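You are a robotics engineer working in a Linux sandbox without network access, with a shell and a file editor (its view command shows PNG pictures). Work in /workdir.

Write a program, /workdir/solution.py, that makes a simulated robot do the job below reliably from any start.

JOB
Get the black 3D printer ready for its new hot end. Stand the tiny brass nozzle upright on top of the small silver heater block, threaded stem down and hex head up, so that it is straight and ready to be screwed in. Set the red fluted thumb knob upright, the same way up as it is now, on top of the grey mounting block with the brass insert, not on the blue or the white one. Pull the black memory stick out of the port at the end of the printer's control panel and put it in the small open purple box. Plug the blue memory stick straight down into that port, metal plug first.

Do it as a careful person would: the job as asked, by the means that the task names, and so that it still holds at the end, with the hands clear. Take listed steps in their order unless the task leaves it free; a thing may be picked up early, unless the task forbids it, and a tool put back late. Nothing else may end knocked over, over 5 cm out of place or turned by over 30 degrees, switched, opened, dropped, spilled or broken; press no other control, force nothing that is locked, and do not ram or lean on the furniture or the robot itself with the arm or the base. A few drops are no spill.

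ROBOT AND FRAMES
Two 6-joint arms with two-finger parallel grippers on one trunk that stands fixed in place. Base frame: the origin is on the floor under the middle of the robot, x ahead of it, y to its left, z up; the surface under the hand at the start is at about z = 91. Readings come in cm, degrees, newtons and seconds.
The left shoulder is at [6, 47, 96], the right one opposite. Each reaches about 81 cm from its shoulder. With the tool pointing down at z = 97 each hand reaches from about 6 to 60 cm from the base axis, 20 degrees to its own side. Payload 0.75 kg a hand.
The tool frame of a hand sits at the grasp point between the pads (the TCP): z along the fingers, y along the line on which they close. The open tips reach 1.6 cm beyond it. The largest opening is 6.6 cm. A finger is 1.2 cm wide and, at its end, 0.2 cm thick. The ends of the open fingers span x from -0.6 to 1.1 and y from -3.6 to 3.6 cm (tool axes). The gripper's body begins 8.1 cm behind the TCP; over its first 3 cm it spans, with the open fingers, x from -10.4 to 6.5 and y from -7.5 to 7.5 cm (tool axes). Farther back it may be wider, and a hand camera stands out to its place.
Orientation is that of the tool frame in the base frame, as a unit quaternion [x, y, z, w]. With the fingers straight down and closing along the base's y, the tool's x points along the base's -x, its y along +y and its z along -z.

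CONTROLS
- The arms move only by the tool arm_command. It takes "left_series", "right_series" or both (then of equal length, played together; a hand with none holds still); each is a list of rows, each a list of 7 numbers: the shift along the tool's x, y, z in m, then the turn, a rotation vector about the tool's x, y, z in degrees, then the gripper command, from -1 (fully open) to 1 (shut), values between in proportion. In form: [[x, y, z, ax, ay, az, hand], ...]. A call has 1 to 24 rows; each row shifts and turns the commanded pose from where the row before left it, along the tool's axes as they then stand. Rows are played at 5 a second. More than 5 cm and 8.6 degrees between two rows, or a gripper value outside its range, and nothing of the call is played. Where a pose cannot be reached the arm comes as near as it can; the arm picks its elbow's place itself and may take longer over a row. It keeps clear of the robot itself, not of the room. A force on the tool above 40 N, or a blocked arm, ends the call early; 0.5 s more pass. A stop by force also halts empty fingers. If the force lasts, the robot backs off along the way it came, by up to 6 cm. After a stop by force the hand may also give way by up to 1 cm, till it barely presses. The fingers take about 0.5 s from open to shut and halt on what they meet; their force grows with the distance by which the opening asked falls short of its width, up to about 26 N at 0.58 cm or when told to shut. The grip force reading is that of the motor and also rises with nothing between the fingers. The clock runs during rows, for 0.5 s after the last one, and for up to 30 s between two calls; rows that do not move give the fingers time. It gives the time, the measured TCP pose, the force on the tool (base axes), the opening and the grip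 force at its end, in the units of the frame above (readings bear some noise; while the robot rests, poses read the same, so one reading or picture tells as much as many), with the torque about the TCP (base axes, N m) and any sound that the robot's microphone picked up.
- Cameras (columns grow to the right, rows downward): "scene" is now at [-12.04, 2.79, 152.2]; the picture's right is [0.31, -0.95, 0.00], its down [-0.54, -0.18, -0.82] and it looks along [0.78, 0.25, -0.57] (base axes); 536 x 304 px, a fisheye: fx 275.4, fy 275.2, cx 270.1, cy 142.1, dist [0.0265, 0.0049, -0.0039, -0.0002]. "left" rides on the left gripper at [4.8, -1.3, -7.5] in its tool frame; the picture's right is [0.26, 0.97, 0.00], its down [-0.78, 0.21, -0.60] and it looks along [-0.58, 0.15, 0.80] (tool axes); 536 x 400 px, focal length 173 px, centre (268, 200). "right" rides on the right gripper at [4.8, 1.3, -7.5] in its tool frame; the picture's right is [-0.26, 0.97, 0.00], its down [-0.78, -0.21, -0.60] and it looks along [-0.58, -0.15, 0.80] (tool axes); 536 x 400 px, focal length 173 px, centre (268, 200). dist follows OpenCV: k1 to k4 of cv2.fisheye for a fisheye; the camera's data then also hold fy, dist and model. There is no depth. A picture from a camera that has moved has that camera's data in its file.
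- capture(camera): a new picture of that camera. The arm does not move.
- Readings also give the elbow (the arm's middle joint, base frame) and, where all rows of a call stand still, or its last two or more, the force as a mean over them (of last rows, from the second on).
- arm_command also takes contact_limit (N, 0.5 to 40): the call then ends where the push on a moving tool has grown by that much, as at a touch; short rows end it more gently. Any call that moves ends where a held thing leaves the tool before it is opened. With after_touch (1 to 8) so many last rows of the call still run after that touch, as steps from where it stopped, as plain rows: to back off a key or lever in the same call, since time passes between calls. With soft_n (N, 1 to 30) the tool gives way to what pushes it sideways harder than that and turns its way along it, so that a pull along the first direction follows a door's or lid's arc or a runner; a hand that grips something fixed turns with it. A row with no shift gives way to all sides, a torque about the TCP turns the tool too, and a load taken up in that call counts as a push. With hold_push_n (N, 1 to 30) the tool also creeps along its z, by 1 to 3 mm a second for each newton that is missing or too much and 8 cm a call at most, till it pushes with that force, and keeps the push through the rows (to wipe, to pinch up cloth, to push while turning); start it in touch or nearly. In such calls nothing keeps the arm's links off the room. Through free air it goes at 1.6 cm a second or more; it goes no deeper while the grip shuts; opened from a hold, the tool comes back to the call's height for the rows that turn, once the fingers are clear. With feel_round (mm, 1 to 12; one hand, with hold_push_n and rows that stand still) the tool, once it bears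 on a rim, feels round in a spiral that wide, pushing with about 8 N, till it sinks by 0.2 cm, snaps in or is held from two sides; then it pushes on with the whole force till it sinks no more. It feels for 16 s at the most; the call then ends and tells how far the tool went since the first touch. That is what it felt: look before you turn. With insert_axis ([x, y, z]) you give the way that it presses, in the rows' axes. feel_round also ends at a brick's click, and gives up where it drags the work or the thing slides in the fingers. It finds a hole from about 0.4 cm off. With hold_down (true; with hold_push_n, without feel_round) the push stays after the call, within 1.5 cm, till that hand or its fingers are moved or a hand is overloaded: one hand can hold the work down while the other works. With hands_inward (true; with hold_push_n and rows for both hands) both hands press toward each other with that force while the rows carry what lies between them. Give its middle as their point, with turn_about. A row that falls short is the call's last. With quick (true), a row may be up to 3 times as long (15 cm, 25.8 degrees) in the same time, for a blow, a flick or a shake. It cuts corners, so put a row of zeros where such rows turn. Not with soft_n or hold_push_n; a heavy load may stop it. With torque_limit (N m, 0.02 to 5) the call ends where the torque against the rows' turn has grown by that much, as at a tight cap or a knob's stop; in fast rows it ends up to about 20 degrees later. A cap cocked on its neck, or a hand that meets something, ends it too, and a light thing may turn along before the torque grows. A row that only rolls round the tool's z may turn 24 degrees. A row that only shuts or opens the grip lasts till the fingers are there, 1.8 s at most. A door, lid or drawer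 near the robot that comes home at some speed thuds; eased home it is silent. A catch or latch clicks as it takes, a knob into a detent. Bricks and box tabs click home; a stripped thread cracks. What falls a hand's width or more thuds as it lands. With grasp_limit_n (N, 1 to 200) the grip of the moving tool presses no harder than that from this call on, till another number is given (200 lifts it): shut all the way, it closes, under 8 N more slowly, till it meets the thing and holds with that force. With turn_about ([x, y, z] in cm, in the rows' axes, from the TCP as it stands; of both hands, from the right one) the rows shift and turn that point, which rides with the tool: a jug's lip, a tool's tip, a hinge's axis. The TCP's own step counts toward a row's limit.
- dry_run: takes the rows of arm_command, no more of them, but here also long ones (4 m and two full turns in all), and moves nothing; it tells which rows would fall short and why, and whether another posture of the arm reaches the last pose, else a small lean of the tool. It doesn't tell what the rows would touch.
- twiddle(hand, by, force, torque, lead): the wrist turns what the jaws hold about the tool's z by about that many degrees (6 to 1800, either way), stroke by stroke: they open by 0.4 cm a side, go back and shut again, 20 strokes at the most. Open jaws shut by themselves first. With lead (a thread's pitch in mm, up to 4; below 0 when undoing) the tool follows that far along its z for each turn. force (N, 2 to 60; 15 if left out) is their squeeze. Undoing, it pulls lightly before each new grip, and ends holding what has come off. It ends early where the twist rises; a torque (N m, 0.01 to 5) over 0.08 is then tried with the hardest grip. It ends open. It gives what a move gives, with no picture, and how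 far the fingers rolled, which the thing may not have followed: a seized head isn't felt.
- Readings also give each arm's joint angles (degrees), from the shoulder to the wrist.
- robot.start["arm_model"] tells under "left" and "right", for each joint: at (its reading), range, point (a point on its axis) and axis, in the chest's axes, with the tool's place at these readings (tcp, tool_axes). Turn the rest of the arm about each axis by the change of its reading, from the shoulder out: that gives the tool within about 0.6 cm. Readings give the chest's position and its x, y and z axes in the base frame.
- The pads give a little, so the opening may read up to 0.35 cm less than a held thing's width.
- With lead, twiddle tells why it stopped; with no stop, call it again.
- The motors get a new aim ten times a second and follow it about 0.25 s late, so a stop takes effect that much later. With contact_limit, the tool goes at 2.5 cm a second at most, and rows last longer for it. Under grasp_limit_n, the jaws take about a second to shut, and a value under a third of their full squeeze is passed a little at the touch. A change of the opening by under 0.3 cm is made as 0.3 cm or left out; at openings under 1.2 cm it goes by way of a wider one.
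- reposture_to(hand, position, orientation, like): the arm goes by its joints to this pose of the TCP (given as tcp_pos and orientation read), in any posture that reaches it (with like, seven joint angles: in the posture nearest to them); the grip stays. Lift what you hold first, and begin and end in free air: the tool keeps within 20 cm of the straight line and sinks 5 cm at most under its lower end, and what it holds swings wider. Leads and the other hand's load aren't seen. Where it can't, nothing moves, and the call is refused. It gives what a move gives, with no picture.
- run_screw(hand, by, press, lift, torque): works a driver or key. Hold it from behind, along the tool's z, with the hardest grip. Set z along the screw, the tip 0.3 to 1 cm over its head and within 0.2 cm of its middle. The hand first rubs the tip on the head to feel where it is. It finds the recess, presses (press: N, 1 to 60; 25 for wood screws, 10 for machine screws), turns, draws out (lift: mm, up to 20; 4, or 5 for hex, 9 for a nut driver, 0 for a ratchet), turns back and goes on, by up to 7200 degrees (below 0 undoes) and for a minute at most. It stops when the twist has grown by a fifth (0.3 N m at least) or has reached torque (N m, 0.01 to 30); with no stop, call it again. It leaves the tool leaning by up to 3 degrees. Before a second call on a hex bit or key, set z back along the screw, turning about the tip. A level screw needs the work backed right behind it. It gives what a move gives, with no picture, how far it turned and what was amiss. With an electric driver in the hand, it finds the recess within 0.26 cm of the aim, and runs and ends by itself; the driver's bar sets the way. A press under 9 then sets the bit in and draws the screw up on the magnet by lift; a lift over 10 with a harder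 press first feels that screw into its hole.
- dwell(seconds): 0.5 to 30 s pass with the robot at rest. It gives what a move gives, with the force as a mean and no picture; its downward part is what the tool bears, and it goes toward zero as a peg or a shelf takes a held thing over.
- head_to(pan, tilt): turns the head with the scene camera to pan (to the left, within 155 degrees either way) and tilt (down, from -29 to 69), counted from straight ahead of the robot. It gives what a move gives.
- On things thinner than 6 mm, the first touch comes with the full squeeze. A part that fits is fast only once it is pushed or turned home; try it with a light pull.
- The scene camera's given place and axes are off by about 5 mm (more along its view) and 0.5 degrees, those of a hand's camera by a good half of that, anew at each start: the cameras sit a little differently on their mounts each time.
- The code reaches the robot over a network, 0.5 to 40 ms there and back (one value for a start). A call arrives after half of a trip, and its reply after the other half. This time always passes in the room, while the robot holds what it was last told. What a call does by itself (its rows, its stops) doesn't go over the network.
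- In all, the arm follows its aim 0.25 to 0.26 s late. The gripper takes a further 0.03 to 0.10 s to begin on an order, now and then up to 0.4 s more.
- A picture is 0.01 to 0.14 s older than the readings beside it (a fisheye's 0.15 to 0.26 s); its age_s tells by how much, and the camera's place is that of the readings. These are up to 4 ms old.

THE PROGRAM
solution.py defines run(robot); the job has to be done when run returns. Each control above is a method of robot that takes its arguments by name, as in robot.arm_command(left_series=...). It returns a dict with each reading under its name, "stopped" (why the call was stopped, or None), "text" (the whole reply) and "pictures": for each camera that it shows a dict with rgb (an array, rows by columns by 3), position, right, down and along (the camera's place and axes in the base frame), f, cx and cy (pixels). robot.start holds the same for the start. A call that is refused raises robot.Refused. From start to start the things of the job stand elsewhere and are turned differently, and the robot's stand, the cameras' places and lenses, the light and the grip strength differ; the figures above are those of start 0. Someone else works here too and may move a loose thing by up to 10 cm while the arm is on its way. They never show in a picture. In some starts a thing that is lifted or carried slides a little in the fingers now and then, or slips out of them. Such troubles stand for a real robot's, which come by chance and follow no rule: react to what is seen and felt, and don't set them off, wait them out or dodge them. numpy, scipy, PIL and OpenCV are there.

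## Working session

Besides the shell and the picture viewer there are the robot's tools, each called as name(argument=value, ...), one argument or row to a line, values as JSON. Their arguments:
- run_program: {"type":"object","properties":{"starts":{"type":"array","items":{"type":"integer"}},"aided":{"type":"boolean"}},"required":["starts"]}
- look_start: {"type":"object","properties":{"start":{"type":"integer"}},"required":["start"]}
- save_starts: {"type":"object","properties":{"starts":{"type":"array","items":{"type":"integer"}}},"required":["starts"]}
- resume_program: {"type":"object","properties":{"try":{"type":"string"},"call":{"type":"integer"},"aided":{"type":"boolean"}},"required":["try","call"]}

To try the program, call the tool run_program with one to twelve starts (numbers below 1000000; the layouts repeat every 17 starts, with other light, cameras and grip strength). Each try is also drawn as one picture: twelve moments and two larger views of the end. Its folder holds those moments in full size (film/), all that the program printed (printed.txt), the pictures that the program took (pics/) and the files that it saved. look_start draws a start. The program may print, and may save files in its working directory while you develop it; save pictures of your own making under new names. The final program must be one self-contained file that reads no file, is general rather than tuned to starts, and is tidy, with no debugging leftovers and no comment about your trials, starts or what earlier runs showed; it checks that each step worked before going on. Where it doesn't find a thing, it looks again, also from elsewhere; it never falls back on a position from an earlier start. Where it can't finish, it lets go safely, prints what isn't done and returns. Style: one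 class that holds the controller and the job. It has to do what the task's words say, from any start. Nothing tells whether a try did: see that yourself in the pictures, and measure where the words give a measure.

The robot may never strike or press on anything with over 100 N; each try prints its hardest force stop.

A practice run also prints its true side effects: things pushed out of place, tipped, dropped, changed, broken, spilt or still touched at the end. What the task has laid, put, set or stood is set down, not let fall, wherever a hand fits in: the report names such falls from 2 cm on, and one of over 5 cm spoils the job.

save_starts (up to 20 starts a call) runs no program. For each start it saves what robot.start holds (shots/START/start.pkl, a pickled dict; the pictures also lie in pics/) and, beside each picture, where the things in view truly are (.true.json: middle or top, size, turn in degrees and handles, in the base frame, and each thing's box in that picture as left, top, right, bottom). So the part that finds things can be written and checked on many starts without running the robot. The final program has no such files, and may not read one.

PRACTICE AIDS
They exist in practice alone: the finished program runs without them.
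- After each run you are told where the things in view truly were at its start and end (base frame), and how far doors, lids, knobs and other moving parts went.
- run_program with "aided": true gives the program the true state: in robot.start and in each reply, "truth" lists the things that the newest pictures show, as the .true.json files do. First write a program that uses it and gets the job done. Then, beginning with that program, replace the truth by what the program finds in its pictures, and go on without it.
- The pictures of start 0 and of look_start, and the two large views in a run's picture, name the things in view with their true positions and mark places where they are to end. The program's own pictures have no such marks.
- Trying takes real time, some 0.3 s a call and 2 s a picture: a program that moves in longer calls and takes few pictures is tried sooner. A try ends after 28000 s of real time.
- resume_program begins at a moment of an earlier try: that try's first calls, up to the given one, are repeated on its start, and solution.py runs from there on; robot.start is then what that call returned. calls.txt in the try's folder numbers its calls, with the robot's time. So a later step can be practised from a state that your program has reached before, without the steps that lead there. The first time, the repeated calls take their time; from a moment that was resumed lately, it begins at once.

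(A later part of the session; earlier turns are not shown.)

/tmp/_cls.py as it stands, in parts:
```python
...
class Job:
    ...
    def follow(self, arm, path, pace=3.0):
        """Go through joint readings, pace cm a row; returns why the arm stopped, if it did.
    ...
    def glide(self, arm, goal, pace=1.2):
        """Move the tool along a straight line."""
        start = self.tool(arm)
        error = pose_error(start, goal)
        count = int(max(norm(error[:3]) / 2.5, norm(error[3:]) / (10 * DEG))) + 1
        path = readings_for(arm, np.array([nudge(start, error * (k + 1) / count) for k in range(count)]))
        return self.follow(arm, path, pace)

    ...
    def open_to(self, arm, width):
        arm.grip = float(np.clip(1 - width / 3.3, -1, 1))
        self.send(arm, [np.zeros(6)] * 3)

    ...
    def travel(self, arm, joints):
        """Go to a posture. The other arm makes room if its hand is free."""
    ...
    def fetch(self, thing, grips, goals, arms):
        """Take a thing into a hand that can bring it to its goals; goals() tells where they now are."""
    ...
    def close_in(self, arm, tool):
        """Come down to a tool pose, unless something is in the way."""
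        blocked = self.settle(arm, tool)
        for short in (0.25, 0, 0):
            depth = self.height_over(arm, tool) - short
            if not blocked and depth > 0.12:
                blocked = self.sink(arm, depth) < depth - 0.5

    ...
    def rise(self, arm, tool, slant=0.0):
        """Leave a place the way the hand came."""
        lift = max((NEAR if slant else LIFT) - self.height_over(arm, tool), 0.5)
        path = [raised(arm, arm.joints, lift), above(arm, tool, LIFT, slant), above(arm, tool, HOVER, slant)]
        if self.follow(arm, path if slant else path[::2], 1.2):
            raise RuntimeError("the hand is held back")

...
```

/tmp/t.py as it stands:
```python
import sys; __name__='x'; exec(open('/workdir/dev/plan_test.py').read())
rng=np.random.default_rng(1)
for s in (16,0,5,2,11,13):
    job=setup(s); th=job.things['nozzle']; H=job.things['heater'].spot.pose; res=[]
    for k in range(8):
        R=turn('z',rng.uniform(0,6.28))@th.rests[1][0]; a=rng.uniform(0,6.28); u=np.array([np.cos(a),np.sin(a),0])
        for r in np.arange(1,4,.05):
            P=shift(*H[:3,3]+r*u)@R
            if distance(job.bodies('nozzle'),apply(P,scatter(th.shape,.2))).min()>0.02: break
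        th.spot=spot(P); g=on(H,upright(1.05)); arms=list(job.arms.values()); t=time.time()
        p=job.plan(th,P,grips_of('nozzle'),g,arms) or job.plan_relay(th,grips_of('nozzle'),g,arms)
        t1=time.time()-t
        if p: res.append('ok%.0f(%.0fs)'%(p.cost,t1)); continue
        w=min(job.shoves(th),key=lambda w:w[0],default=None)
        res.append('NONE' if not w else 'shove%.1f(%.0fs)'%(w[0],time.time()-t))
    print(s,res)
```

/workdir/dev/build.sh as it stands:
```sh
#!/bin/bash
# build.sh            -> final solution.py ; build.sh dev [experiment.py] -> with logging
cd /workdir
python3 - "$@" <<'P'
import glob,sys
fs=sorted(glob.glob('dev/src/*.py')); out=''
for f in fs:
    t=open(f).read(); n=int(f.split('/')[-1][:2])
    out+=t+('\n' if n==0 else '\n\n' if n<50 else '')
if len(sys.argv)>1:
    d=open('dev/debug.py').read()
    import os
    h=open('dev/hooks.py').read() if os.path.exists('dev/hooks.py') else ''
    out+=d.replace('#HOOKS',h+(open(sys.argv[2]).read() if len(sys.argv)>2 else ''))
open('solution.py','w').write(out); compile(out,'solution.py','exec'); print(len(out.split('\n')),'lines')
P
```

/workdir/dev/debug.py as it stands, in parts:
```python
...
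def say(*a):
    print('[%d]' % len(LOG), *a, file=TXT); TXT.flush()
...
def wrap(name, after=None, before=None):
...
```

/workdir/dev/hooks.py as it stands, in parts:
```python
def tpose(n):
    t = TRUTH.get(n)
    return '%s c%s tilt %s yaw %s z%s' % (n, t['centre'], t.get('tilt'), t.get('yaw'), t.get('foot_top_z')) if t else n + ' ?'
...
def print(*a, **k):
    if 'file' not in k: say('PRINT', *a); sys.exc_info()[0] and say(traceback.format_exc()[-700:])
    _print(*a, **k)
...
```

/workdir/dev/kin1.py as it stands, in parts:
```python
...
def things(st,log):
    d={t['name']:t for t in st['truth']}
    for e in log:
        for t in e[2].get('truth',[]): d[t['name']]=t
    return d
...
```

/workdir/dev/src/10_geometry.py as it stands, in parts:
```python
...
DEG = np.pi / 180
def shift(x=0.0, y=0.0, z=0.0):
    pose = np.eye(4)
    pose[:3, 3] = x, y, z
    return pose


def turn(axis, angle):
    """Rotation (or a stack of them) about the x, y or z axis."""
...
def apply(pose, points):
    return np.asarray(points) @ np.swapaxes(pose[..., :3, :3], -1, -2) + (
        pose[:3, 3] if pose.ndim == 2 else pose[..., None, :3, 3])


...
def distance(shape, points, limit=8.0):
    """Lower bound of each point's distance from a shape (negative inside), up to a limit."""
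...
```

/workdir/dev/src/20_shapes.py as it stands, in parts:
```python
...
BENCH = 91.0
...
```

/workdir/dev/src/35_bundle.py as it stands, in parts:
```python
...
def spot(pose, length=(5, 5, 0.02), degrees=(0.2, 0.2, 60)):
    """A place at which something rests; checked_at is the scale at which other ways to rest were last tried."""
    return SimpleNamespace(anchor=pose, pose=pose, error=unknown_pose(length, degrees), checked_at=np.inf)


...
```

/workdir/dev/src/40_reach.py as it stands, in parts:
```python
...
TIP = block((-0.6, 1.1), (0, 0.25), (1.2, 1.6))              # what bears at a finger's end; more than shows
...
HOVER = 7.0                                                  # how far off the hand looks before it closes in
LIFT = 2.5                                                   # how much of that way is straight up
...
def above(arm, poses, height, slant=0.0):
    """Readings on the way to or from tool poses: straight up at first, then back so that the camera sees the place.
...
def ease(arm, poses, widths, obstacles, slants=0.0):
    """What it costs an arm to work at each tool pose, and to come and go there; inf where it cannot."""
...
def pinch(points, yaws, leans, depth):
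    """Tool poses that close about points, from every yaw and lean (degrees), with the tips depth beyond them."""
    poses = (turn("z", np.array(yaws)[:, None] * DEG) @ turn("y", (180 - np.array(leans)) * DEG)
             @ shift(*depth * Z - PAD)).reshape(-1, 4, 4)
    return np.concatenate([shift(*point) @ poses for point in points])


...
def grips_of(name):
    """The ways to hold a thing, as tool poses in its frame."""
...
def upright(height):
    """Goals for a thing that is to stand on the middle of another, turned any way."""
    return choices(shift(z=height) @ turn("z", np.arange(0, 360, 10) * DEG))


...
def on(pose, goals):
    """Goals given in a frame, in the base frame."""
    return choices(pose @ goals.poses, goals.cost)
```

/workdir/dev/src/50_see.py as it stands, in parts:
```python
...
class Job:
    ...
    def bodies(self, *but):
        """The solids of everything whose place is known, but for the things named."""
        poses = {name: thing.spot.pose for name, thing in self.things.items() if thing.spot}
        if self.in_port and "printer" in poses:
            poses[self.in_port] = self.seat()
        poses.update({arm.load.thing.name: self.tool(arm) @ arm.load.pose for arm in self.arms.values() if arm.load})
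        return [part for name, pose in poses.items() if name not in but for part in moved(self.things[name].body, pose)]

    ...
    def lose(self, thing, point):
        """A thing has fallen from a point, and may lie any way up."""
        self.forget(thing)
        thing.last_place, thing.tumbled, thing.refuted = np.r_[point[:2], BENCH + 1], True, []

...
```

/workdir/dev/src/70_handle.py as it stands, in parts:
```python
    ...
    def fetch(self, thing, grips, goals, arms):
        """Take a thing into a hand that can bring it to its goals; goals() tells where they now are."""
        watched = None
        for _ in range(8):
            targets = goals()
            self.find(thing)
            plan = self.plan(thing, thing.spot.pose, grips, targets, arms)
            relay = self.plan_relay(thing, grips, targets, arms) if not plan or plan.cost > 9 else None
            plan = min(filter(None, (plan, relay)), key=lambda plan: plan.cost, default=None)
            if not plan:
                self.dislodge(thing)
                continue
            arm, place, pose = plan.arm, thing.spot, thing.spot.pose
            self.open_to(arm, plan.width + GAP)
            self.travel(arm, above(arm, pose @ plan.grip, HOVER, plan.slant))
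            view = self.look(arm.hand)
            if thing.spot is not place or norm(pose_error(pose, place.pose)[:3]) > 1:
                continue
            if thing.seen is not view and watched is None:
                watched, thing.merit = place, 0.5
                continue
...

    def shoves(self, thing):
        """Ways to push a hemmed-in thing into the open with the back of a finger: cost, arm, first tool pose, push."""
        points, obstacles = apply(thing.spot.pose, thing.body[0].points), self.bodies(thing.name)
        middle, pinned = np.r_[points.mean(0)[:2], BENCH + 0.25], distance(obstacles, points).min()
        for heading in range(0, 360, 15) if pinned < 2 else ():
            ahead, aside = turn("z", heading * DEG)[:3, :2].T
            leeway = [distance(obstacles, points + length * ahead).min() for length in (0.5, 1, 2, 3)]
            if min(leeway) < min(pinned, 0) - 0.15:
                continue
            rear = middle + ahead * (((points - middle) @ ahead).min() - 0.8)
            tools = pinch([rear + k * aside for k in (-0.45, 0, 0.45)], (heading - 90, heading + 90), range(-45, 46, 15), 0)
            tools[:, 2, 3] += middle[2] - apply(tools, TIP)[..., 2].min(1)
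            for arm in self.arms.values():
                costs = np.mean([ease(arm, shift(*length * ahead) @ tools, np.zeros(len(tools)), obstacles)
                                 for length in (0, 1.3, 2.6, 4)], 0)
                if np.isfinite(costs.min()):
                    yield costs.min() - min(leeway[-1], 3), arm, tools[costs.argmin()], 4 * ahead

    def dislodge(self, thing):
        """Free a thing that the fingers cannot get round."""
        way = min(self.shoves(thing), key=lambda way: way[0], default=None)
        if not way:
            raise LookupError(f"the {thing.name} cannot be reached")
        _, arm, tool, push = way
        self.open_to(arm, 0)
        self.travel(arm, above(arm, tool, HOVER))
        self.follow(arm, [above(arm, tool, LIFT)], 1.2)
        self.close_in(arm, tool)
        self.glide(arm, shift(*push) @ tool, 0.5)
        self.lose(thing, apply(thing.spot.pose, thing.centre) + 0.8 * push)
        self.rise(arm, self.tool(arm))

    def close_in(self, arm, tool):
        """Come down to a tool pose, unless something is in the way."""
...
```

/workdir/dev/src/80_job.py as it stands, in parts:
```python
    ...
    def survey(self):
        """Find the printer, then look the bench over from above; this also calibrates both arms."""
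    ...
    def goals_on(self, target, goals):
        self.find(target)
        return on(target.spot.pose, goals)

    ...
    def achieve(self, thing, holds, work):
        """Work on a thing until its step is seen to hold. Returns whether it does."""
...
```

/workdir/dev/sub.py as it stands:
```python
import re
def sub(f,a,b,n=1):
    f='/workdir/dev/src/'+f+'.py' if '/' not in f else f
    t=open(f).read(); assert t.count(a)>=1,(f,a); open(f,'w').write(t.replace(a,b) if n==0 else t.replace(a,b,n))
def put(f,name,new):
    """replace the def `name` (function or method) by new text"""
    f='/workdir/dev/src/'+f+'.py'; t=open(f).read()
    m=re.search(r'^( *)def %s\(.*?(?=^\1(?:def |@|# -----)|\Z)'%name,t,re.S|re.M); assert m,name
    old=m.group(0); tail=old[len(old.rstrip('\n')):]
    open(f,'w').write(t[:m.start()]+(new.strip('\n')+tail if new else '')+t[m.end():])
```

```bash
cd /workdir; cat > /tmp/ed.py <<'E'
exec(open('/workdir/dev/sub.py').read())
put('70_handle','shoves','''
    def shoves(self, thing):
        """Ways to push a hemmed-in thing into the open with shut fingers: cost, arm, first tool pose and push."""
        points, obstacles = apply(thing.spot.pose, thing.body[0].points), self.bodies(thing.name)
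        gap = distance(obstacles, points).min()
        for heading in range(0, 360, 20) if gap < 2 else ():
            ahead, aside = turn("z", heading * DEG)[:3, :2].T
            leeway = [distance(obstacles, points + length * ahead).min() for length in (0.5, 1, 2, 3)]
            if min(leeway) < min(gap, 0) - 0.15:
                continue
            tools = pinch(points.mean(0) + np.outer((-0.45, 0, 0.45), aside), heading + np.arange(-135, 136, 45),
                          range(-30, 61, 15), 0)
            tips = apply(tools, TIP)
            tools[:, :3, 3] += (np.outer((points @ ahead).min() - 0.55 - (tips @ ahead).max(1), ahead)
                                + np.outer(BENCH + 0.25 - tips[..., 2].min(1), Z))
            for arm in self.arms.values():
                costs = np.mean([ease(arm, shift(*length * ahead) @ tools, np.zeros(len(tools)),
                                      obstacles if length else self.bodies()) for length in (0, 1.3, 2.6, 4)], 0)
                costs += 2 * (1 - np.abs(tools[:, :3, 1] @ ahead)) - min(leeway[-1], 3)
                if np.isfinite(costs.min()):
                    yield costs.min(), arm, tools[costs.argmin()], 4 * ahead
''')
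put('70_handle','dislodge','''
    def dislodge(self, thing):
        """Free a thing that the fingers cannot get round. Returns whether there was a way to."""
        way = min(self.shoves(thing), key=lambda way: way[0], default=None)
        if way:
            _, arm, tool, push = way
            self.open_to(arm, 0)
            self.travel(arm, above(arm, tool, HOVER))
            self.follow(arm, [above(arm, tool, LIFT)], 1.2)
            self.close_in(arm, tool)
            self.glide(arm, shift(*push) @ tool, 0.5)
            self.lose(thing, apply(thing.spot.pose, thing.centre) + 0.8 * push)
            self.rise(arm, self.tool(arm))
        return bool(way)
''')
sub('70_handle','''            if not plan:
                self.dislodge(thing)
                continue
''','''            if (not plan or thing.tumbled and thing.failed_grips) and self.dislodge(thing):
                continue
            if not plan:
                raise LookupError(f"the {thing.name} cannot be reached")
''')
sub('50_see','''        thing.last_place, thing.tumbled, thing.refuted = np.r_[point[:2], BENCH + 1], True, []''',
'''        thing.last_place, thing.tumbled, thing.refuted, thing.failed_grips = np.r_[point[:2], BENCH + 1], True, [], []''')
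sub('50_see','"""A thing has fallen from a point, and may lie any way up."""','"""A thing has fallen or rolled from a point, and may lie any way up."""')
E
python3 /tmp/ed.py; python3 /tmp/t.py
```

```text
16 ['shove0.7(14s)', 'ok12(5s)', 'ok18(6s)', 'ok8(0s)', 'shove0.4(15s)', 'ok6(0s)', 'shove1.4(15s)', 'ok13(4s)']
0 ['ok14(3s)', 'shove-0.9(15s)', 'shove-1.2(15s)', 'shove-0.1(14s)', 'ok12(4s)', 'ok5(0s)', 'ok12(4s)', 'ok8(0s)']
5 ['NONE', 'shove7.8(7s)', 'shove4.2(7s)', 'shove0.7(8s)', 'NONE', 'shove-1.3(8s)', 'ok16(1s)', 'NONE']
2 ['ok13(7s)', 'shove-0.2(16s)', 'shove0.0(16s)', 'shove1.2(15s)', 'shove1.1(14s)', 'shove-0.1(14s)', 'ok14(10s)', 'shove0.7(15s)']
11 ['shove-0.9(7s)', 'NONE', 'shove2.3(7s)', 'ok19(6s)', 'shove0.6(8s)', 'shove2.1(7s)', 'ok9(0s)', 'NONE']
13 ['shove-1.1(13s)', 'shove-1.4(15s)', 'ok8(0s)', 'shove-0.9(16s)', 'shove-0.7(14s)', 'shove-0.9(15s)', 'ok8(0s)', 'ok18(5s)']
```

```bash
cd /workdir; cat >> dev/hooks.py <<'E'
wrap('dislodge', lambda s, r, t: say('dislodged', r, tpose(t.name), tpose('heater')), lambda s, t: say('==== dislodge', tpose(t.name), tpose('heater')))
E
cat > dev/e_drop.py <<'E'
def experiment(job):
    job.survey(); th = job.things['nozzle']; H = job.things['heater']
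    arm = job.fetch(th, grips_of('nozzle'), lambda: job.goals_on(H, upright(1.05)), job.arms.values())
    a = float(np.random.default_rng(int(job.robot.start['left_tcp_pos'][0] * 1000)).uniform(0, 6.28))
    d = np.array((np.cos(a), np.sin(a))); d *= 1.12 / np.abs(d).max()
    job.put(arm, H, on(shift(*d, 0), upright(1.05)))
    say('DROPPED', tpose('nozzle'), tpose('heater'))
    print(job.achieve(th, job.stands, job.stand), tpose('nozzle'), tpose('heater'))
E
dev/build.sh dev dev/e_drop.py
```

```text
2027 lines
```

run_program(
  starts=[50,0,5,2,11,13,3,9],
  aided=true,
)

```text
start 50: the program ran to its end; ended at 138 s after 74 calls; force stops 0; side effects: none; picture: runs/020_start50/film.png
truly, at the start (base frame, cm): heater block middle [47.6, 2.1, 91.5], turned -81.0 degrees; red fluted knob middle [36.6, 20.5, 92.0], turned -38.0 degrees; grey mounting block middle [64.4, 18.0, 92.0], turned -167.0 degrees; black memory stick middle [46.0, -9.6, 99.1], turned -180.0 degrees; purple project box middle [34.2, -11.5, 92.3], turned 43.0 degrees; blue memory stick middle [45.4, 22.1, 91.4], turned 70.0 degrees; printer one stick port top [46.0, -9.6, 96.5], turned 180.0 degrees; printer one back right levelling wheel middle [48.2, -50.7, 98.0], turned to 0.0 degrees (shut -180.0, open 180.0); printer two power button middle [18.3, -72.1, 102.8], slid to -0.0 (shut 0.0, open 0.2); printer one front right levelling wheel middle [48.2, -25.3, 98.0], turned to 0.0 degrees (shut -180.0, open 180.0); printer one print head middle [61.1, -36.9, 122.7], slid to 0.0 (shut -13.0, open 14.0); printer one bed middle [61.0, -38.0, 100.1], slid to 0.0 (shut -9.0, open 7.0); printer one gantry middle [67.9, -39.0, 123.1], slid to 16.0 (shut 0.0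, open 36.0); printer two start button middle [-2.0, -72.6, 103.2], slid to -0.0 (shut 0.0, open 0.2)
truly, at the end (base frame, cm): brass nozzle middle [47.7, 2.1, 93.1], turned -87.0 degrees; heater block middle [47.9, 2.1, 91.5], turned -81.0 degrees; red fluted knob middle [36.6, 20.5, 92.0], turned -38.0 degrees; grey mounting block middle [64.4, 18.0, 92.0], turned -167.0 degrees; black memory stick middle [46.0, -9.6, 99.1], turned -180.0 degrees; purple project box middle [34.2, -11.5, 92.3], turned 43.0 degrees; blue memory stick middle [45.4, 22.1, 91.4], turned 70.0 degrees; printer one stick port top [46.0, -9.6, 96.5], turned 180.0 degrees; printer one stop button middle [53.5, -6.3, 94.1], slid to -0.0 (shut 0.0, open 0.2); printer one start button middle [57.5, -7.1, 94.7], slid to -0.0 (shut 0.0, open 0.2); printer one mode dial middle [63.0, -7.2, 95.5], turned to -0.0 degrees (shut 0.0, open 240.0); blue mounting block middle [71.0, 14.5, 92.0], turned 98.0 degrees; printer one front right levelling wheel middle [48.2, -25.3, 98.0], turned to 0.0 degrees (shut -180.0, open 180.0); printer two power button middle [18.3, -72.1, 102.8], slid to -0.0 (shut 0.0, open 0.2); printer one back right levelling wheel middle [48.2, -50.7, 98.0], turned to 0.0 degrees (shut -180.0, open 180.0); printer two mode dial middle [3.5, -72.7, 104.0], turned to -0.0 degrees (shut 0.0, open 240.0)
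truly, parts that move: printer one back right levelling wheel turns from -180 (shut) to 180 (open) degrees: 0 at the start, 0 to 0 on the way, 0 at the end; printer two power button slides from 0 (shut) to 2 (open) mm: -0 at the start, -0 to -0 on the way, -0 at the end; printer one front right levelling wheel turns from -180 (shut) to 180 (open) degrees: 0 at the start, 0 to 0 on the way, 0 at the end; printer one print head slides from -130 (shut) to 140 (open) mm: 0 at the start, 0 to 0 on the way, 0 at the end; printer one bed slides from -90 (shut) to 70 (open) mm: 0 at the start, 0 to 0 on the way, 0 at the end; printer one gantry slides from 0 (shut) to 360 (open) mm: 160 at the start, 160 to 160 on the way, 160 at the end; printer two start button slides from 0 (shut) to 2 (open) mm: -0 at the start, -0 to -0 on the way, -0 at the end; printer two stop button slides from 0 (shut) to 2 (open) mm: -0 at the start, -0 to -0 on the way, -0 at the end
True nozzle c[47.7, 2.1, 93.1] tilt 0 yaw -87.0 z[92.1, 94.1] heater c[47.9, 2.1, 91.5] tilt 0 yaw -81.0 z[91.0, 92.1]
calls 74 pics 25 clock 138 real 226 cpu 33

start 0: the program ran to its end; ended at 122 s after 79 calls; force stops 0; side effects: none; picture: runs/020_start0/film.png
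truly, at the start (base frame, cm): brass nozzle middle [47.7, -7.4, 92.0], turned -176.0 degrees; heater block middle [46.8, 13.8, 91.5], turned 157.0 degrees; red fluted knob middle [42.8, 5.7, 92.0], turned -165.0 degrees; grey mounting block middle [54.8, 23.9, 92.0], turned -87.0 degrees; black memory stick middle [46.0, -9.6, 99.1], turned -180.0 degrees; purple project box middle [32.8, 1.3, 92.3], turned -17.0 degrees; blue memory stick middle [45.4, 22.1, 91.4], turned 70.0 degrees; printer one stick port top [46.0, -9.6, 96.5], turned 180.0 degrees; printer one back right levelling wheel middle [48.2, -50.7, 98.0], turned to 0.0 degrees (shut -180.0, open 180.0); printer two power button middle [18.3, -72.1, 102.8], slid to -0.0 (shut 0.0, open 0.2); printer one print head middle [61.1, -36.9, 122.7], slid to 0.0 (shut -13.0, open 14.0); printer one front right levelling wheel middle [48.2, -25.3, 98.0], turned to 0.0 degrees (shut -180.0, open 180.0); printer one bed middle [61.0, -38.0, 100.1], slid to 0.0 (shut -9.0, open 7.0); printer one gantry middle [67.9, -39.0, 123.1], slid to 16.0 (shut 0.0, open 36.0); blank memory stick middle [58.0, 42.0, 93.6], turned 90.0 degrees
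truly, at the end (base frame, cm): brass nozzle middle [47.4, 13.6, 93.1], turned 152.0 degrees; heater block middle [47.2, 13.5, 91.5], turned 161.0 degrees; red fluted knob middle [42.8, 5.7, 92.0], turned -165.0 degrees; grey mounting block middle [54.8, 23.9, 92.0], turned -87.0 degrees; black memory stick middle [46.0, -9.6, 99.1], turned -180.0 degrees; purple project box middle [32.8, 1.3, 92.3], turned -17.0 degrees; blue memory stick middle [45.4, 22.1, 91.4], turned 70.0 degrees; printer one stick port top [46.0, -9.6, 96.5], turned 180.0 degrees; printer two power button middle [18.3, -72.1, 102.8], slid to -0.0 (shut 0.0, open 0.2); printer one back right levelling wheel middle [48.2, -50.7, 98.0], turned to 0.0 degrees (shut -180.0, open 180.0); blank memory stick middle [58.0, 42.0, 93.6], turned 90.0 degrees; white fluted knob middle [70.2, 35.4, 92.4], turned 77.0 degrees; printer one front right levelling wheel middle [48.2, -25.3, 98.0], turned to 0.0 degrees (shut -180.0, open 180.0); printer two mode dial middle [3.5, -72.7, 104.0], turned to -0.0 degrees (shut 0.0, open 240.0); passed parts tray middle [69.0, 40.0, 92.7], turned 90.0 degrees; printer two start button middle [-2.0, -72.6, 103.2], slid to -0.0 (shut 0.0, open 0.2)
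truly, parts that move: printer one back right levelling wheel turns from -180 (shut) to 180 (open) degrees: 0 at the start, 0 to 0 on the way, 0 at the end; printer two power button slides from 0 (shut) to 2 (open) mm: -0 at the start, -0 to -0 on the way, -0 at the end; printer one print head slides from -130 (shut) to 140 (open) mm: 0 at the start, 0 to 0 on the way, 0 at the end; printer one front right levelling wheel turns from -180 (shut) to 180 (open) degrees: 0 at the start, 0 to 0 on the way, 0 at the end; printer one bed slides from -90 (shut) to 70 (open) mm: 0 at the start, 0 to 0 on the way, 0 at the end; printer one gantry slides from 0 (shut) to 360 (open) mm: 160 at the start, 160 to 160 on the way, 160 at the end; printer two mode dial turns from 0 (shut) to 240 (open) degrees: -0 at the start, -0 to -0 on the way, -0 at the end; printer two start button slides from 0 (shut) to 2 (open) mm: -0 at the start, -0 to -0 on the way, -0 at the end
True nozzle c[47.4, 13.6, 93.1] tilt 0 yaw 152.0 z[92.1, 94.1] heater c[47.2, 13.5, 91.5] tilt 0 yaw 161.0 z[91.0, 92.1]
calls 79 pics 22 clock 122 real 197 cpu 23

start 5: the program ran to its end; ended at 164 s after 85 calls; force stops 0; side effects: none; picture: runs/020_start5/film.png
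truly, at the start (base frame, cm): brass nozzle middle [36.0, -14.8, 92.0], turned -170.0 degrees; heater block middle [65.9, -27.0, 91.5], turned -36.0 degrees; red fluted knob middle [40.5, -5.3, 92.0], turned 122.0 degrees; grey mounting block middle [64.0, -11.1, 92.0], turned -99.0 degrees; black memory stick middle [51.0, -34.6, 99.1], turned -180.0 degrees; purple project box middle [39.4, -34.7, 92.3], turned 54.0 degrees; blue memory stick middle [50.4, -2.9, 91.4], turned 70.0 degrees; printer one stick port top [51.0, -34.6, 96.5], turned -180.0 degrees; printer one front right levelling wheel middle [53.2, -50.3, 98.0], turned to 0.0 degrees (shut -180.0, open 180.0); orange gearbox gear middle [63.0, 50.0, 91.6], turned 90.0 degrees; blue gearbox gear middle [63.0, 58.0, 91.6], turned 90.0 degrees
truly, at the end (base frame, cm): brass nozzle middle [66.1, -26.9, 93.1], turned 86.0 degrees; heater block middle [65.9, -27.0, 91.5], turned -36.0 degrees; red fluted knob middle [40.5, -5.3, 92.0], turned 122.0 degrees; grey mounting block middle [64.0, -11.1, 92.0], turned -99.0 degrees; black memory stick middle [51.0, -34.6, 99.1], turned -180.0 degrees; purple project box middle [39.4, -34.7, 92.3], turned 54.0 degrees; blue memory stick middle [50.4, -2.9, 91.4], turned 70.0 degrees; printer one stick port top [51.0, -34.6, 96.5], turned -180.0 degrees; printer one start button middle [62.5, -32.1, 94.7], slid to -0.0 (shut 0.0, open 0.2); printer one mode dial middle [68.0, -32.1, 95.5], turned to -0.0 degrees (shut 0.0, open 240.0); printer one stop button middle [58.5, -31.3, 94.1], slid to -0.0 (shut 0.0, open 0.2); printer one power button middle [82.8, -31.5, 94.3], slid to -0.0 (shut 0.0, open 0.2); blue mounting block middle [76.0, -10.5, 92.0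], turned 98.0 degrees; printer one front right levelling wheel middle [53.2, -50.3, 98.0], turned to 0.0 degrees (shut -180.0, open 180.0); white mounting block middle [76.0, -4.0, 92.0], turned 106.0 degrees; printer one front left levelling wheel middle [78.8, -50.3, 98.0], turned to 0.0 degrees (shut -180.0, open 180.0)
truly, parts that move: printer one front right levelling wheel turns from -180 (shut) to 180 (open) degrees: 0 at the start, 0 to 0 on the way, 0 at the end; printer one mode dial turns from 0 (shut) to 240 (open) degrees: -0 at the start, -0 to -0 on the way, -0 at the end; printer one bed slides from -90 (shut) to 70 (open) mm: 0 at the start, 0 to 0 on the way, 0 at the end; printer one front left levelling wheel turns from -180 (shut) to 180 (open) degrees: 0 at the start, 0 to 0 on the way, 0 at the end; printer one print head slides from -130 (shut) to 140 (open) mm: 0 at the start, 0 to 0 on the way, 0 at the end; printer one stop button slides from 0 (shut) to 2 (open) mm: -0 at the start, -0 to -0 on the way, -0 at the end; printer one start button slides from 0 (shut) to 2 (open) mm: -0 at the start, -0 to -0 on the way, -0 at the end; printer one power button slides from 0 (shut) to 2 (open) mm: -0 at the start, -0 to -0 on the way, -0 at the end
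True nozzle c[66.1, -26.9, 93.1] tilt 0 yaw 86.0 z[92.1, 94.1] heater c[65.9, -27.0, 91.5] tilt 0 yaw -36.0 z[91.0, 92.1]
calls 85 pics 22 clock 164 real 246 cpu 37

start 2: the program ran to its end; ended at 205 s after 89 calls; force stops 0; side effects: none; picture: runs/020_start2/film.png
truly, at the start (base frame, cm): heater block middle [45.1, -2.3, 91.5], turned 63.0 degrees; red fluted knob middle [39.7, 14.6, 92.0], turned -83.0 degrees; grey mounting block middle [56.9, 15.6, 92.0], turned -151.0 degrees; black memory stick middle [46.0, -9.6, 99.1], turned -180.0 degrees; purple project box middle [33.8, 0.6, 92.3], turned -158.0 degrees; blue memory stick middle [45.4, 22.1, 91.4], turned 70.0 degrees; printer one stick port top [46.0, -9.6, 96.5], turned 180.0 degrees; printer one back right levelling wheel middle [48.2, -50.7, 98.0], turned to 0.0 degrees (shut -180.0, open 180.0); printer two power button middle [18.3, -72.1, 102.8], slid to -0.0 (shut 0.0, open 0.2); printer one print head middle [61.1, -36.9, 122.7], slid to 0.0 (shut -13.0, open 14.0); printer one front right levelling wheel middle [48.2, -25.3, 98.0], turned to 0.0 degrees (shut -180.0, open 180.0); printer one bed middle [61.0, -38.0, 100.1], slid to 0.0 (shut -9.0, open 7.0); printer one gantry middle [67.9, -39.0, 123.1], slid to 16.0 (shut 0.0, open 36.0); printer two start button middle [-2.0, -72.6, 103.2], slid to -0.0 (shut 0.0, open 0.2)
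truly, at the end (base frame, cm): brass nozzle middle [46.2, -2.2, 93.1], turned 22.0 degrees; heater block middle [46.1, -2.1, 91.5], turned 81.0 degrees; red fluted knob middle [39.7, 14.6, 92.0], turned -83.0 degrees; grey mounting block middle [56.9, 15.6, 92.0], turned -151.0 degrees; black memory stick middle [46.0, -9.6, 99.1], turned -180.0 degrees; purple project box middle [37.9, -7.9, 92.3], turned -157.0 degrees; blue memory stick middle [45.4, 22.1, 91.4], turned 70.0 degrees; printer one stick port top [46.0, -9.6, 96.5], turned 180.0 degrees; printer one stop button middle [53.5, -6.3, 94.1], slid to -0.0 (shut 0.0, open 0.2); printer one start button middle [57.5, -7.1, 94.7], slid to -0.0 (shut 0.0, open 0.2); printer one mode dial middle [63.0, -7.2, 95.5], turned to -0.0 degrees (shut 0.0, open 240.0); printer one front right levelling wheel middle [48.2, -25.3, 98.0], turned to 0.0 degrees (shut -180.0, open 180.0); blue mounting block middle [71.0, 14.5, 92.0], turned 98.0 degrees; white mounting block middle [71.0, 21.0, 92.0], turned 106.0 degrees; printer one front left levelling wheel middle [73.8, -25.3, 98.0], turned to 0.0 degrees (shut -180.0, open 180.0); blank memory stick middle [58.0, 42.0, 93.6], turned 90.0 degrees
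truly, parts that move: printer one back right levelling wheel turns from -180 (shut) to 180 (open) degrees: 0 at the start, 0 to 0 on the way, 0 at the end; printer two power button slides from 0 (shut) to 2 (open) mm: -0 at the start, -0 to -0 on the way, -0 at the end; printer one print head slides from -130 (shut) to 140 (open) mm: 0 at the start, 0 to 0 on the way, 0 at the end; printer one front right levelling wheel turns from -180 (shut) to 180 (open) degrees: 0 at the start, 0 to 0 on the way, 0 at the end; printer one bed slides from -90 (shut) to 70 (open) mm: 0 at the start, 0 to 0 on the way, 0 at the end; printer one gantry slides from 0 (shut) to 360 (open) mm: 160 at the start, 160 to 160 on the way, 160 at the end; printer two start button slides from 0 (shut) to 2 (open) mm: -0 at the start, -0 to -0 on the way, -0 at the end; printer two stop button slides from 0 (shut) to 2 (open) mm: -0 at the start, -0 to -0 on the way, -0 at the end
True nozzle c[46.2, -2.2, 93.1] tilt 0 yaw 22.0 z[92.1, 94.1] heater c[46.1, -2.1, 91.5] tilt 0 yaw 81.0 z[91.0, 92.1]
calls 89 pics 27 clock 205 real 310 cpu 54

start 11: the program ran to its end; ended at 134 s after 64 calls; force stops 0; side effects: nozzle tipped; picture: runs/020_start11/film.png
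truly, at the start (base frame, cm): heater block middle [60.7, -16.7, 91.5], turned 11.0 degrees; red fluted knob middle [57.5, 5.8, 92.0], turned 129.0 degrees; grey mounting block middle [64.4, -6.7, 92.0], turned 130.0 degrees; black memory stick middle [51.0, -24.6, 99.1], turned -180.0 degrees; purple project box middle [38.2, -32.4, 92.3], turned 82.0 degrees; blue memory stick middle [50.4, 7.1, 91.4], turned 70.0 degrees; printer one stick port top [51.0, -24.6, 96.5], turned 180.0 degrees; printer one front right levelling wheel middle [53.2, -40.3, 98.0], turned to 0.0 degrees (shut -180.0, open 180.0); ball bearing middle [63.0, 35.0, 91.3], turned 90.0 degrees; orange gearbox gear middle [63.0, 60.0, 91.6], turned 90.0 degrees
truly, at the end (base frame, cm): brass nozzle middle [60.7, -12.5, 91.4], turned -170.0 degrees; heater block middle [60.7, -16.7, 91.5], turned 11.0 degrees; red fluted knob middle [57.5, 5.8, 92.0], turned 129.0 degrees; grey mounting block middle [64.4, -6.7, 92.0], turned 130.0 degrees; black memory stick middle [51.0, -24.6, 99.1], turned -180.0 degrees; purple project box middle [38.2, -32.4, 92.3], turned 82.0 degrees; blue memory stick middle [50.4, 7.1, 91.4], turned 70.0 degrees; printer one stick port top [51.0, -24.6, 96.5], turned 180.0 degrees; printer one stop button middle [58.5, -21.3, 94.1], slid to -0.0 (shut 0.0, open 0.2); printer one start button middle [62.5, -22.1, 94.7], slid to -0.0 (shut 0.0, open 0.2); printer one mode dial middle [68.0, -22.2, 95.5], turned to -0.0 degrees (shut 0.0, open 240.0); printer one front right levelling wheel middle [53.2, -40.3, 98.0], turned to 0.0 degrees (shut -180.0, open 180.0); blue mounting block middle [76.0, -0.5, 92.0], turned 98.0 degrees; white mounting block middle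 [76.0, 6.0, 92.0], turned 106.0 degrees; printer one front left levelling wheel middle [78.8, -40.3, 98.0], turned to 0.0 degrees (shut -180.0, open 180.0); bed sponge middle [80.7, 10.5, 92.6]
truly, parts that move: printer one front right levelling wheel turns from -180 (shut) to 180 (open) degrees: 0 at the start, 0 to 0 on the way, 0 at the end; printer one mode dial turns from 0 (shut) to 240 (open) degrees: -0 at the start, -0 to -0 on the way, -0 at the end; printer one bed slides from -90 (shut) to 70 (open) mm: 0 at the start, 0 to 0 on the way, 0 at the end; printer one print head slides from -130 (shut) to 140 (open) mm: 0 at the start, 0 to 0 on the way, 0 at the end; printer one stop button slides from 0 (shut) to 2 (open) mm: -0 at the start, -0 to -0 on the way, -0 at the end; printer one start button slides from 0 (shut) to 2 (open) mm: -0 at the start, -0 to -0 on the way, -0 at the end; printer one power button slides from 0 (shut) to 2 (open) mm: -0 at the start, -0 to -0 on the way, -0 at the end; printer one back right levelling wheel turns from -180 (shut) to 180 (open) degrees: 0 at the start, 0 to 0 on the way, 0 at the end
Trouble: the nozzle cannot be reached.
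False nozzle c[60.7, -12.5, 91.4] tilt 84 yaw -170.0 z[90.6, 92.1] heater c[60.7, -16.7, 91.5] tilt 0 yaw 11.0 z[91.0, 92.1]
calls 64 pics 18 clock 134 real 216 cpu 42

start 13: the program ran to its end; ended at 159 s after 84 calls; force stops 0; side effects: none; picture: runs/020_start13/film.png
truly, at the start (base frame, cm): heater block middle [42.1, 12.7, 91.5], turned -132.0 degrees; red fluted knob middle [52.7, 15.8, 92.0], turned 8.0 degrees; grey mounting block middle [59.9, 4.2, 92.0], turned 49.0 degrees; black memory stick middle [46.0, -9.6, 99.1], turned -180.0 degrees; purple project box middle [33.4, -10.1, 92.3], turned 65.0 degrees; blue memory stick middle [45.4, 22.1, 91.4], turned 70.0 degrees; printer one stick port top [46.0, -9.6, 96.5], turned 180.0 degrees; printer one back right levelling wheel middle [48.2, -50.7, 98.0], turned to 0.0 degrees (shut -180.0, open 180.0); printer two power button middle [18.3, -72.1, 102.8], slid to -0.0 (shut 0.0, open 0.2); printer one print head middle [61.1, -36.9, 122.7], slid to 0.0 (shut -13.0, open 14.0); printer one front right levelling wheel middle [48.2, -25.3, 98.0], turned to 0.0 degrees (shut -180.0, open 180.0); printer one bed middle [61.0, -38.0, 100.1], slid to 0.0 (shut -9.0, open 7.0); printer one gantry middle [67.9, -39.0, 123.1], slid to 16.0 (shut 0.0, open 36.0); printer two start button middle [-2.0, -72.6, 103.2], slid to -0.0 (shut 0.0, open 0.2)
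truly, at the end (base frame, cm): brass nozzle middle [42.3, 12.7, 93.1], turned -151.0 degrees; heater block middle [42.1, 12.7, 91.5], turned -132.0 degrees; red fluted knob middle [52.7, 15.8, 92.0], turned 8.0 degrees; grey mounting block middle [59.9, 4.2, 92.0], turned 49.0 degrees; purple project box middle [33.4, -10.1, 92.3], turned 65.0 degrees; blue memory stick middle [45.4, 22.1, 91.4], turned 70.0 degrees; blue mounting block middle [71.0, 14.5, 92.0], turned 98.0 degrees; white mounting block middle [71.0, 21.0, 92.0], turned 106.0 degrees; blank memory stick middle [58.0, 42.0, 93.6], turned 90.0 degrees; bed sponge middle [75.7, 25.5, 92.6]; white fluted knob middle [70.2, 35.4, 92.4], turned 77.0 degrees; passed parts tray middle [69.0, 40.0, 92.7], turned 90.0 degrees
truly, parts that move: printer one back right levelling wheel turns from -180 (shut) to 180 (open) degrees: 0 at the start, 0 to 0 on the way, 0 at the end; printer two power button slides from 0 (shut) to 2 (open) mm: -0 at the start, -0 to -0 on the way, -0 at the end; printer one print head slides from -130 (shut) to 140 (open) mm: 0 at the start, 0 to 0 on the way, 0 at the end; printer one front right levelling wheel turns from -180 (shut) to 180 (open) degrees: 0 at the start, 0 to 0 on the way, 0 at the end; printer one bed slides from -90 (shut) to 70 (open) mm: 0 at the start, 0 to 0 on the way, 0 at the end; printer one gantry slides from 0 (shut) to 360 (open) mm: 160 at the start, 160 to 160 on the way, 160 at the end; printer two start button slides from 0 (shut) to 2 (open) mm: -0 at the start, -0 to -0 on the way, -0 at the end; printer two stop button slides from 0 (shut) to 2 (open) mm: -0 at the start, -0 to -0 on the way, -0 at the end
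True nozzle c[42.3, 12.7, 93.1] tilt 0 yaw -151.0 z[92.1, 94.1] heater c[42.1, 12.7, 91.5] tilt 0 yaw -132.0 z[91.0, 92.1]
calls 84 pics 25 clock 159 real 244 cpu 31

start 3: the program ran to its end; ended at 63 s after 25 calls; force stops 0; side effects: nozzle is still touched; picture: runs/020_start3/film.png
truly, at the start (base frame, cm): brass nozzle middle [35.6, 5.9, 92.0], turned 160.0 degrees; heater block middle [43.9, -0.3, 91.5], turned -98.0 degrees; red fluted knob middle [45.6, 6.7, 92.0], turned -146.0 degrees; grey mounting block middle [58.8, 3.3, 92.0], turned -104.0 degrees; black memory stick middle [46.0, -9.6, 99.1], turned -180.0 degrees; purple project box middle [37.5, -8.0, 92.3], turned -163.0 degrees; blue memory stick middle [45.4, 22.1, 91.4], turned 70.0 degrees; printer one stick port top [46.0, -9.6, 96.5], turned 180.0 degrees; printer one front right levelling wheel middle [48.2, -25.3, 98.0], turned to 0.0 degrees (shut -180.0, open 180.0); printer one mode dial middle [63.0, -7.2, 95.5], turned to -0.0 degrees (shut 0.0, open 240.0); printer one print head middle [61.1, -36.9, 122.7], slid to 0.0 (shut -13.0, open 14.0)
truly, at the end (base frame, cm): brass nozzle middle [35.7, 5.3, 98.7], turned 161.0 degrees; heater block middle [43.9, -0.3, 91.5], turned -98.0 degrees; red fluted knob middle [45.6, 6.7, 92.0], turned -146.0 degrees; grey mounting block middle [58.8, 3.3, 92.0], turned -104.0 degrees; black memory stick middle [46.0, -9.6, 99.1], turned -180.0 degrees; purple project box middle [37.5, -8.0, 92.3], turned -163.0 degrees; blue memory stick middle [45.4, 22.1, 91.4], turned 70.0 degrees; printer one stick port top [46.0, -9.6, 96.5], turned 180.0 degrees; printer two power button middle [18.3, -72.1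, 102.8], slid to -0.0 (shut 0.0, open 0.2); printer one back right levelling wheel middle [48.2, -50.7, 98.0], turned to 0.0 degrees (shut -180.0, open 180.0); printer one front right levelling wheel middle [48.2, -25.3, 98.0], turned to 0.0 degrees (shut -180.0, open 180.0); printer two mode dial middle [3.5, -72.7, 104.0], turned to -0.0 degrees (shut 0.0, open 240.0); blue mounting block middle [71.0, 14.5, 92.0], turned 98.0 degrees; printer two start button middle [-2.0, -72.6, 103.2], slid to -0.0 (shut 0.0, open 0.2); printer one bed middle [61.0, -38.0, 100.1], slid to 0.0 (shut -9.0, open 7.0); printer one print head middle [61.1, -36.9, 122.7], slid to 0.0 (shut -13.0, open 14.0)
truly, parts that move: printer one front right levelling wheel turns from -180 (shut) to 180 (open) degrees: 0 at the start, 0 to 0 on the way, 0 at the end; printer one mode dial turns from 0 (shut) to 240 (open) degrees: -0 at the start, -0 to -0 on the way, -0 at the end; printer one print head slides from -130 (shut) to 140 (open) mm: 0 at the start, 0 to 0 on the way, 0 at the end; printer one back right levelling wheel turns from -180 (shut) to 180 (open) degrees: 0 at the start, 0 to 0 on the way, 0 at the end; printer one bed slides from -90 (shut) to 70 (open) mm: 0 at the start, 0 to 0 on the way, 0 at the end; printer two power button slides from 0 (shut) to 2 (open) mm: -0 at the start, -0 to -0 on the way, -0 at the end; printer two mode dial turns from 0 (shut) to 240 (open) degrees: -0 at the start, -0 to -0 on the way, -0 at the end; printer two start button slides from 0 (shut) to 2 (open) mm: -0 at the start, -0 to -0 on the way, -0 at the end
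Traceback (most recent call last):
  File "solution.py", line 2017, in run
    (globals().get('experiment') or Job.run)(job)
    ~~~~~~~~~~~~~~~~~~~~~~~~~~~~~~~~~~~~~~~~^^^^^
  File "solution.py", line 2010, in experiment
    job.put(arm, H, on(shift(*d, 0), upright(1.05)))
    ~~~~~~~^^^^^^^^^^^^^^^^^^^^^^^^^^^^^^^^^^^^^^^^^
  File "solution.py", line 1588, in put
    load, goal = arm.load, self.hover(arm, target, goals)
                           ~~~~~~~~~~^^^^^^^^^^^^^^^^^^^^
  File "solution.py", line 1577, in hover
    way = self.way_to(arm, on(base, goals))
  File "solution.py", line 1563, in way_to
    raise RuntimeError(f"the {load.thing.name} cannot be brought to its place as it is held")
RuntimeError: the nozzle cannot be brought to its place as it is held
calls 25 pics 11 clock 62 real 105 cpu 19

start 9: the program ran to its end; ended at 380 s after 204 calls; force stops 0; side effects: nozzle tipped; nozzle was dropped, not set down; picture: runs/020_start9/film.png
truly, at the start (base frame, cm): heater block middle [52.9, 7.7, 91.5], turned -17.0 degrees; red fluted knob middle [38.2, 11.8, 92.0], turned 120.0 degrees; grey mounting block middle [59.6, -0.5, 92.0], turned -6.0 degrees; black memory stick middle [51.0, -14.6, 99.1], turned -180.0 degrees; purple project box middle [38.9, -18.7, 92.3], turned -26.0 degrees; blue memory stick middle [50.4, 17.1, 91.4], turned 70.0 degrees; printer one stick port top [51.0, -14.6, 96.5], turned -180.0 degrees; printer one front right levelling wheel middle [53.2, -30.3, 98.0], turned to 0.0 degrees (shut -180.0, open 180.0)
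truly, at the end (base frame, cm): brass nozzle middle [49.8, -9.0, 91.4], turned -33.0 degrees; heater block middle [53.4, 7.6, 91.5], turned -21.0 degrees; red fluted knob middle [38.2, 11.8, 92.0], turned 120.0 degrees; grey mounting block middle [59.7, -0.4, 92.0], turned -6.0 degrees; black memory stick middle [51.0, -14.6, 99.1], turned -180.0 degrees; purple project box middle [38.9, -18.7, 92.3], turned -26.0 degrees; blue memory stick middle [50.4, 17.1, 91.4], turned 70.0 degrees; printer one stick port top [51.0, -14.6, 96.5], turned -180.0 degrees; printer one stop button middle [58.5, -11.3, 94.1], slid to -0.0 (shut 0.0, open 0.2); printer one start button middle [62.5, -12.1, 94.7], slid to -0.0 (shut 0.0, open 0.2); printer one front right levelling wheel middle [53.2, -30.3, 98.0], turned to 0.0 degrees (shut -180.0, open 180.0); printer one mode dial middle [68.0, -12.1, 95.5], turned to -0.0 degrees (shut 0.0, open 240.0); blue mounting block middle [76.0, 9.5, 92.0], turned 98.0 degrees; white mounting block middle [76.0, 16.0, 92.0], turned 106.0 degrees; printer one bed middle [66.0, -43.0, 100.1], slid to 0.0 (shut -9.0, open 7.0); blank memory stick middle [63.0, 37.0, 93.6], turned 90.0 degrees
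truly, parts that move: printer one front right levelling wheel turns from -180 (shut) to 180 (open) degrees: 0 at the start, 0 to 0 on the way, 0 at the end; printer two power button slides from 0 (shut) to 2 (open) mm: -0 at the start, -0 to -0 on the way, -0 at the end; printer one back right levelling wheel turns from -180 (shut) to 180 (open) degrees: 0 at the start, 0 to 0 on the way, 0 at the end; printer two mode dial turns from 0 (shut) to 240 (open) degrees: -0 at the start, -0 to -0 on the way, -0 at the end; printer two start button slides from 0 (shut) to 2 (open) mm: -0 at the start, -0 to -0 on the way, -0 at the end; printer one mode dial turns from 0 (shut) to 240 (open) degrees: -0 at the start, -0 to -0 on the way, -0 at the end; printer one bed slides from -90 (shut) to 70 (open) mm: 0 at the start, 0 to 0 on the way, 0 at the end; printer one front left levelling wheel turns from -180 (shut) to 180 (open) degrees: 0 at the start, 0 to 0 on the way, 0 at the end
Trouble: the fingers missed the nozzle.
Trouble: the fingers missed the nozzle.
Trouble: the nozzle slipped out of the fingers.
Trouble: the nozzle slipped out of the fingers.
Trouble: the nozzle slipped out of the fingers.
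Trouble: the nozzle cannot be reached.
False nozzle c[49.8, -9.0, 91.4] tilt 84 yaw -33.0 z[90.6, 92.1] heater c[53.4, 7.6, 91.5] tilt 0 yaw -21.0 z[91.0, 92.1]
calls 204 pics 48 clock 380 real 507 cpu 59
```

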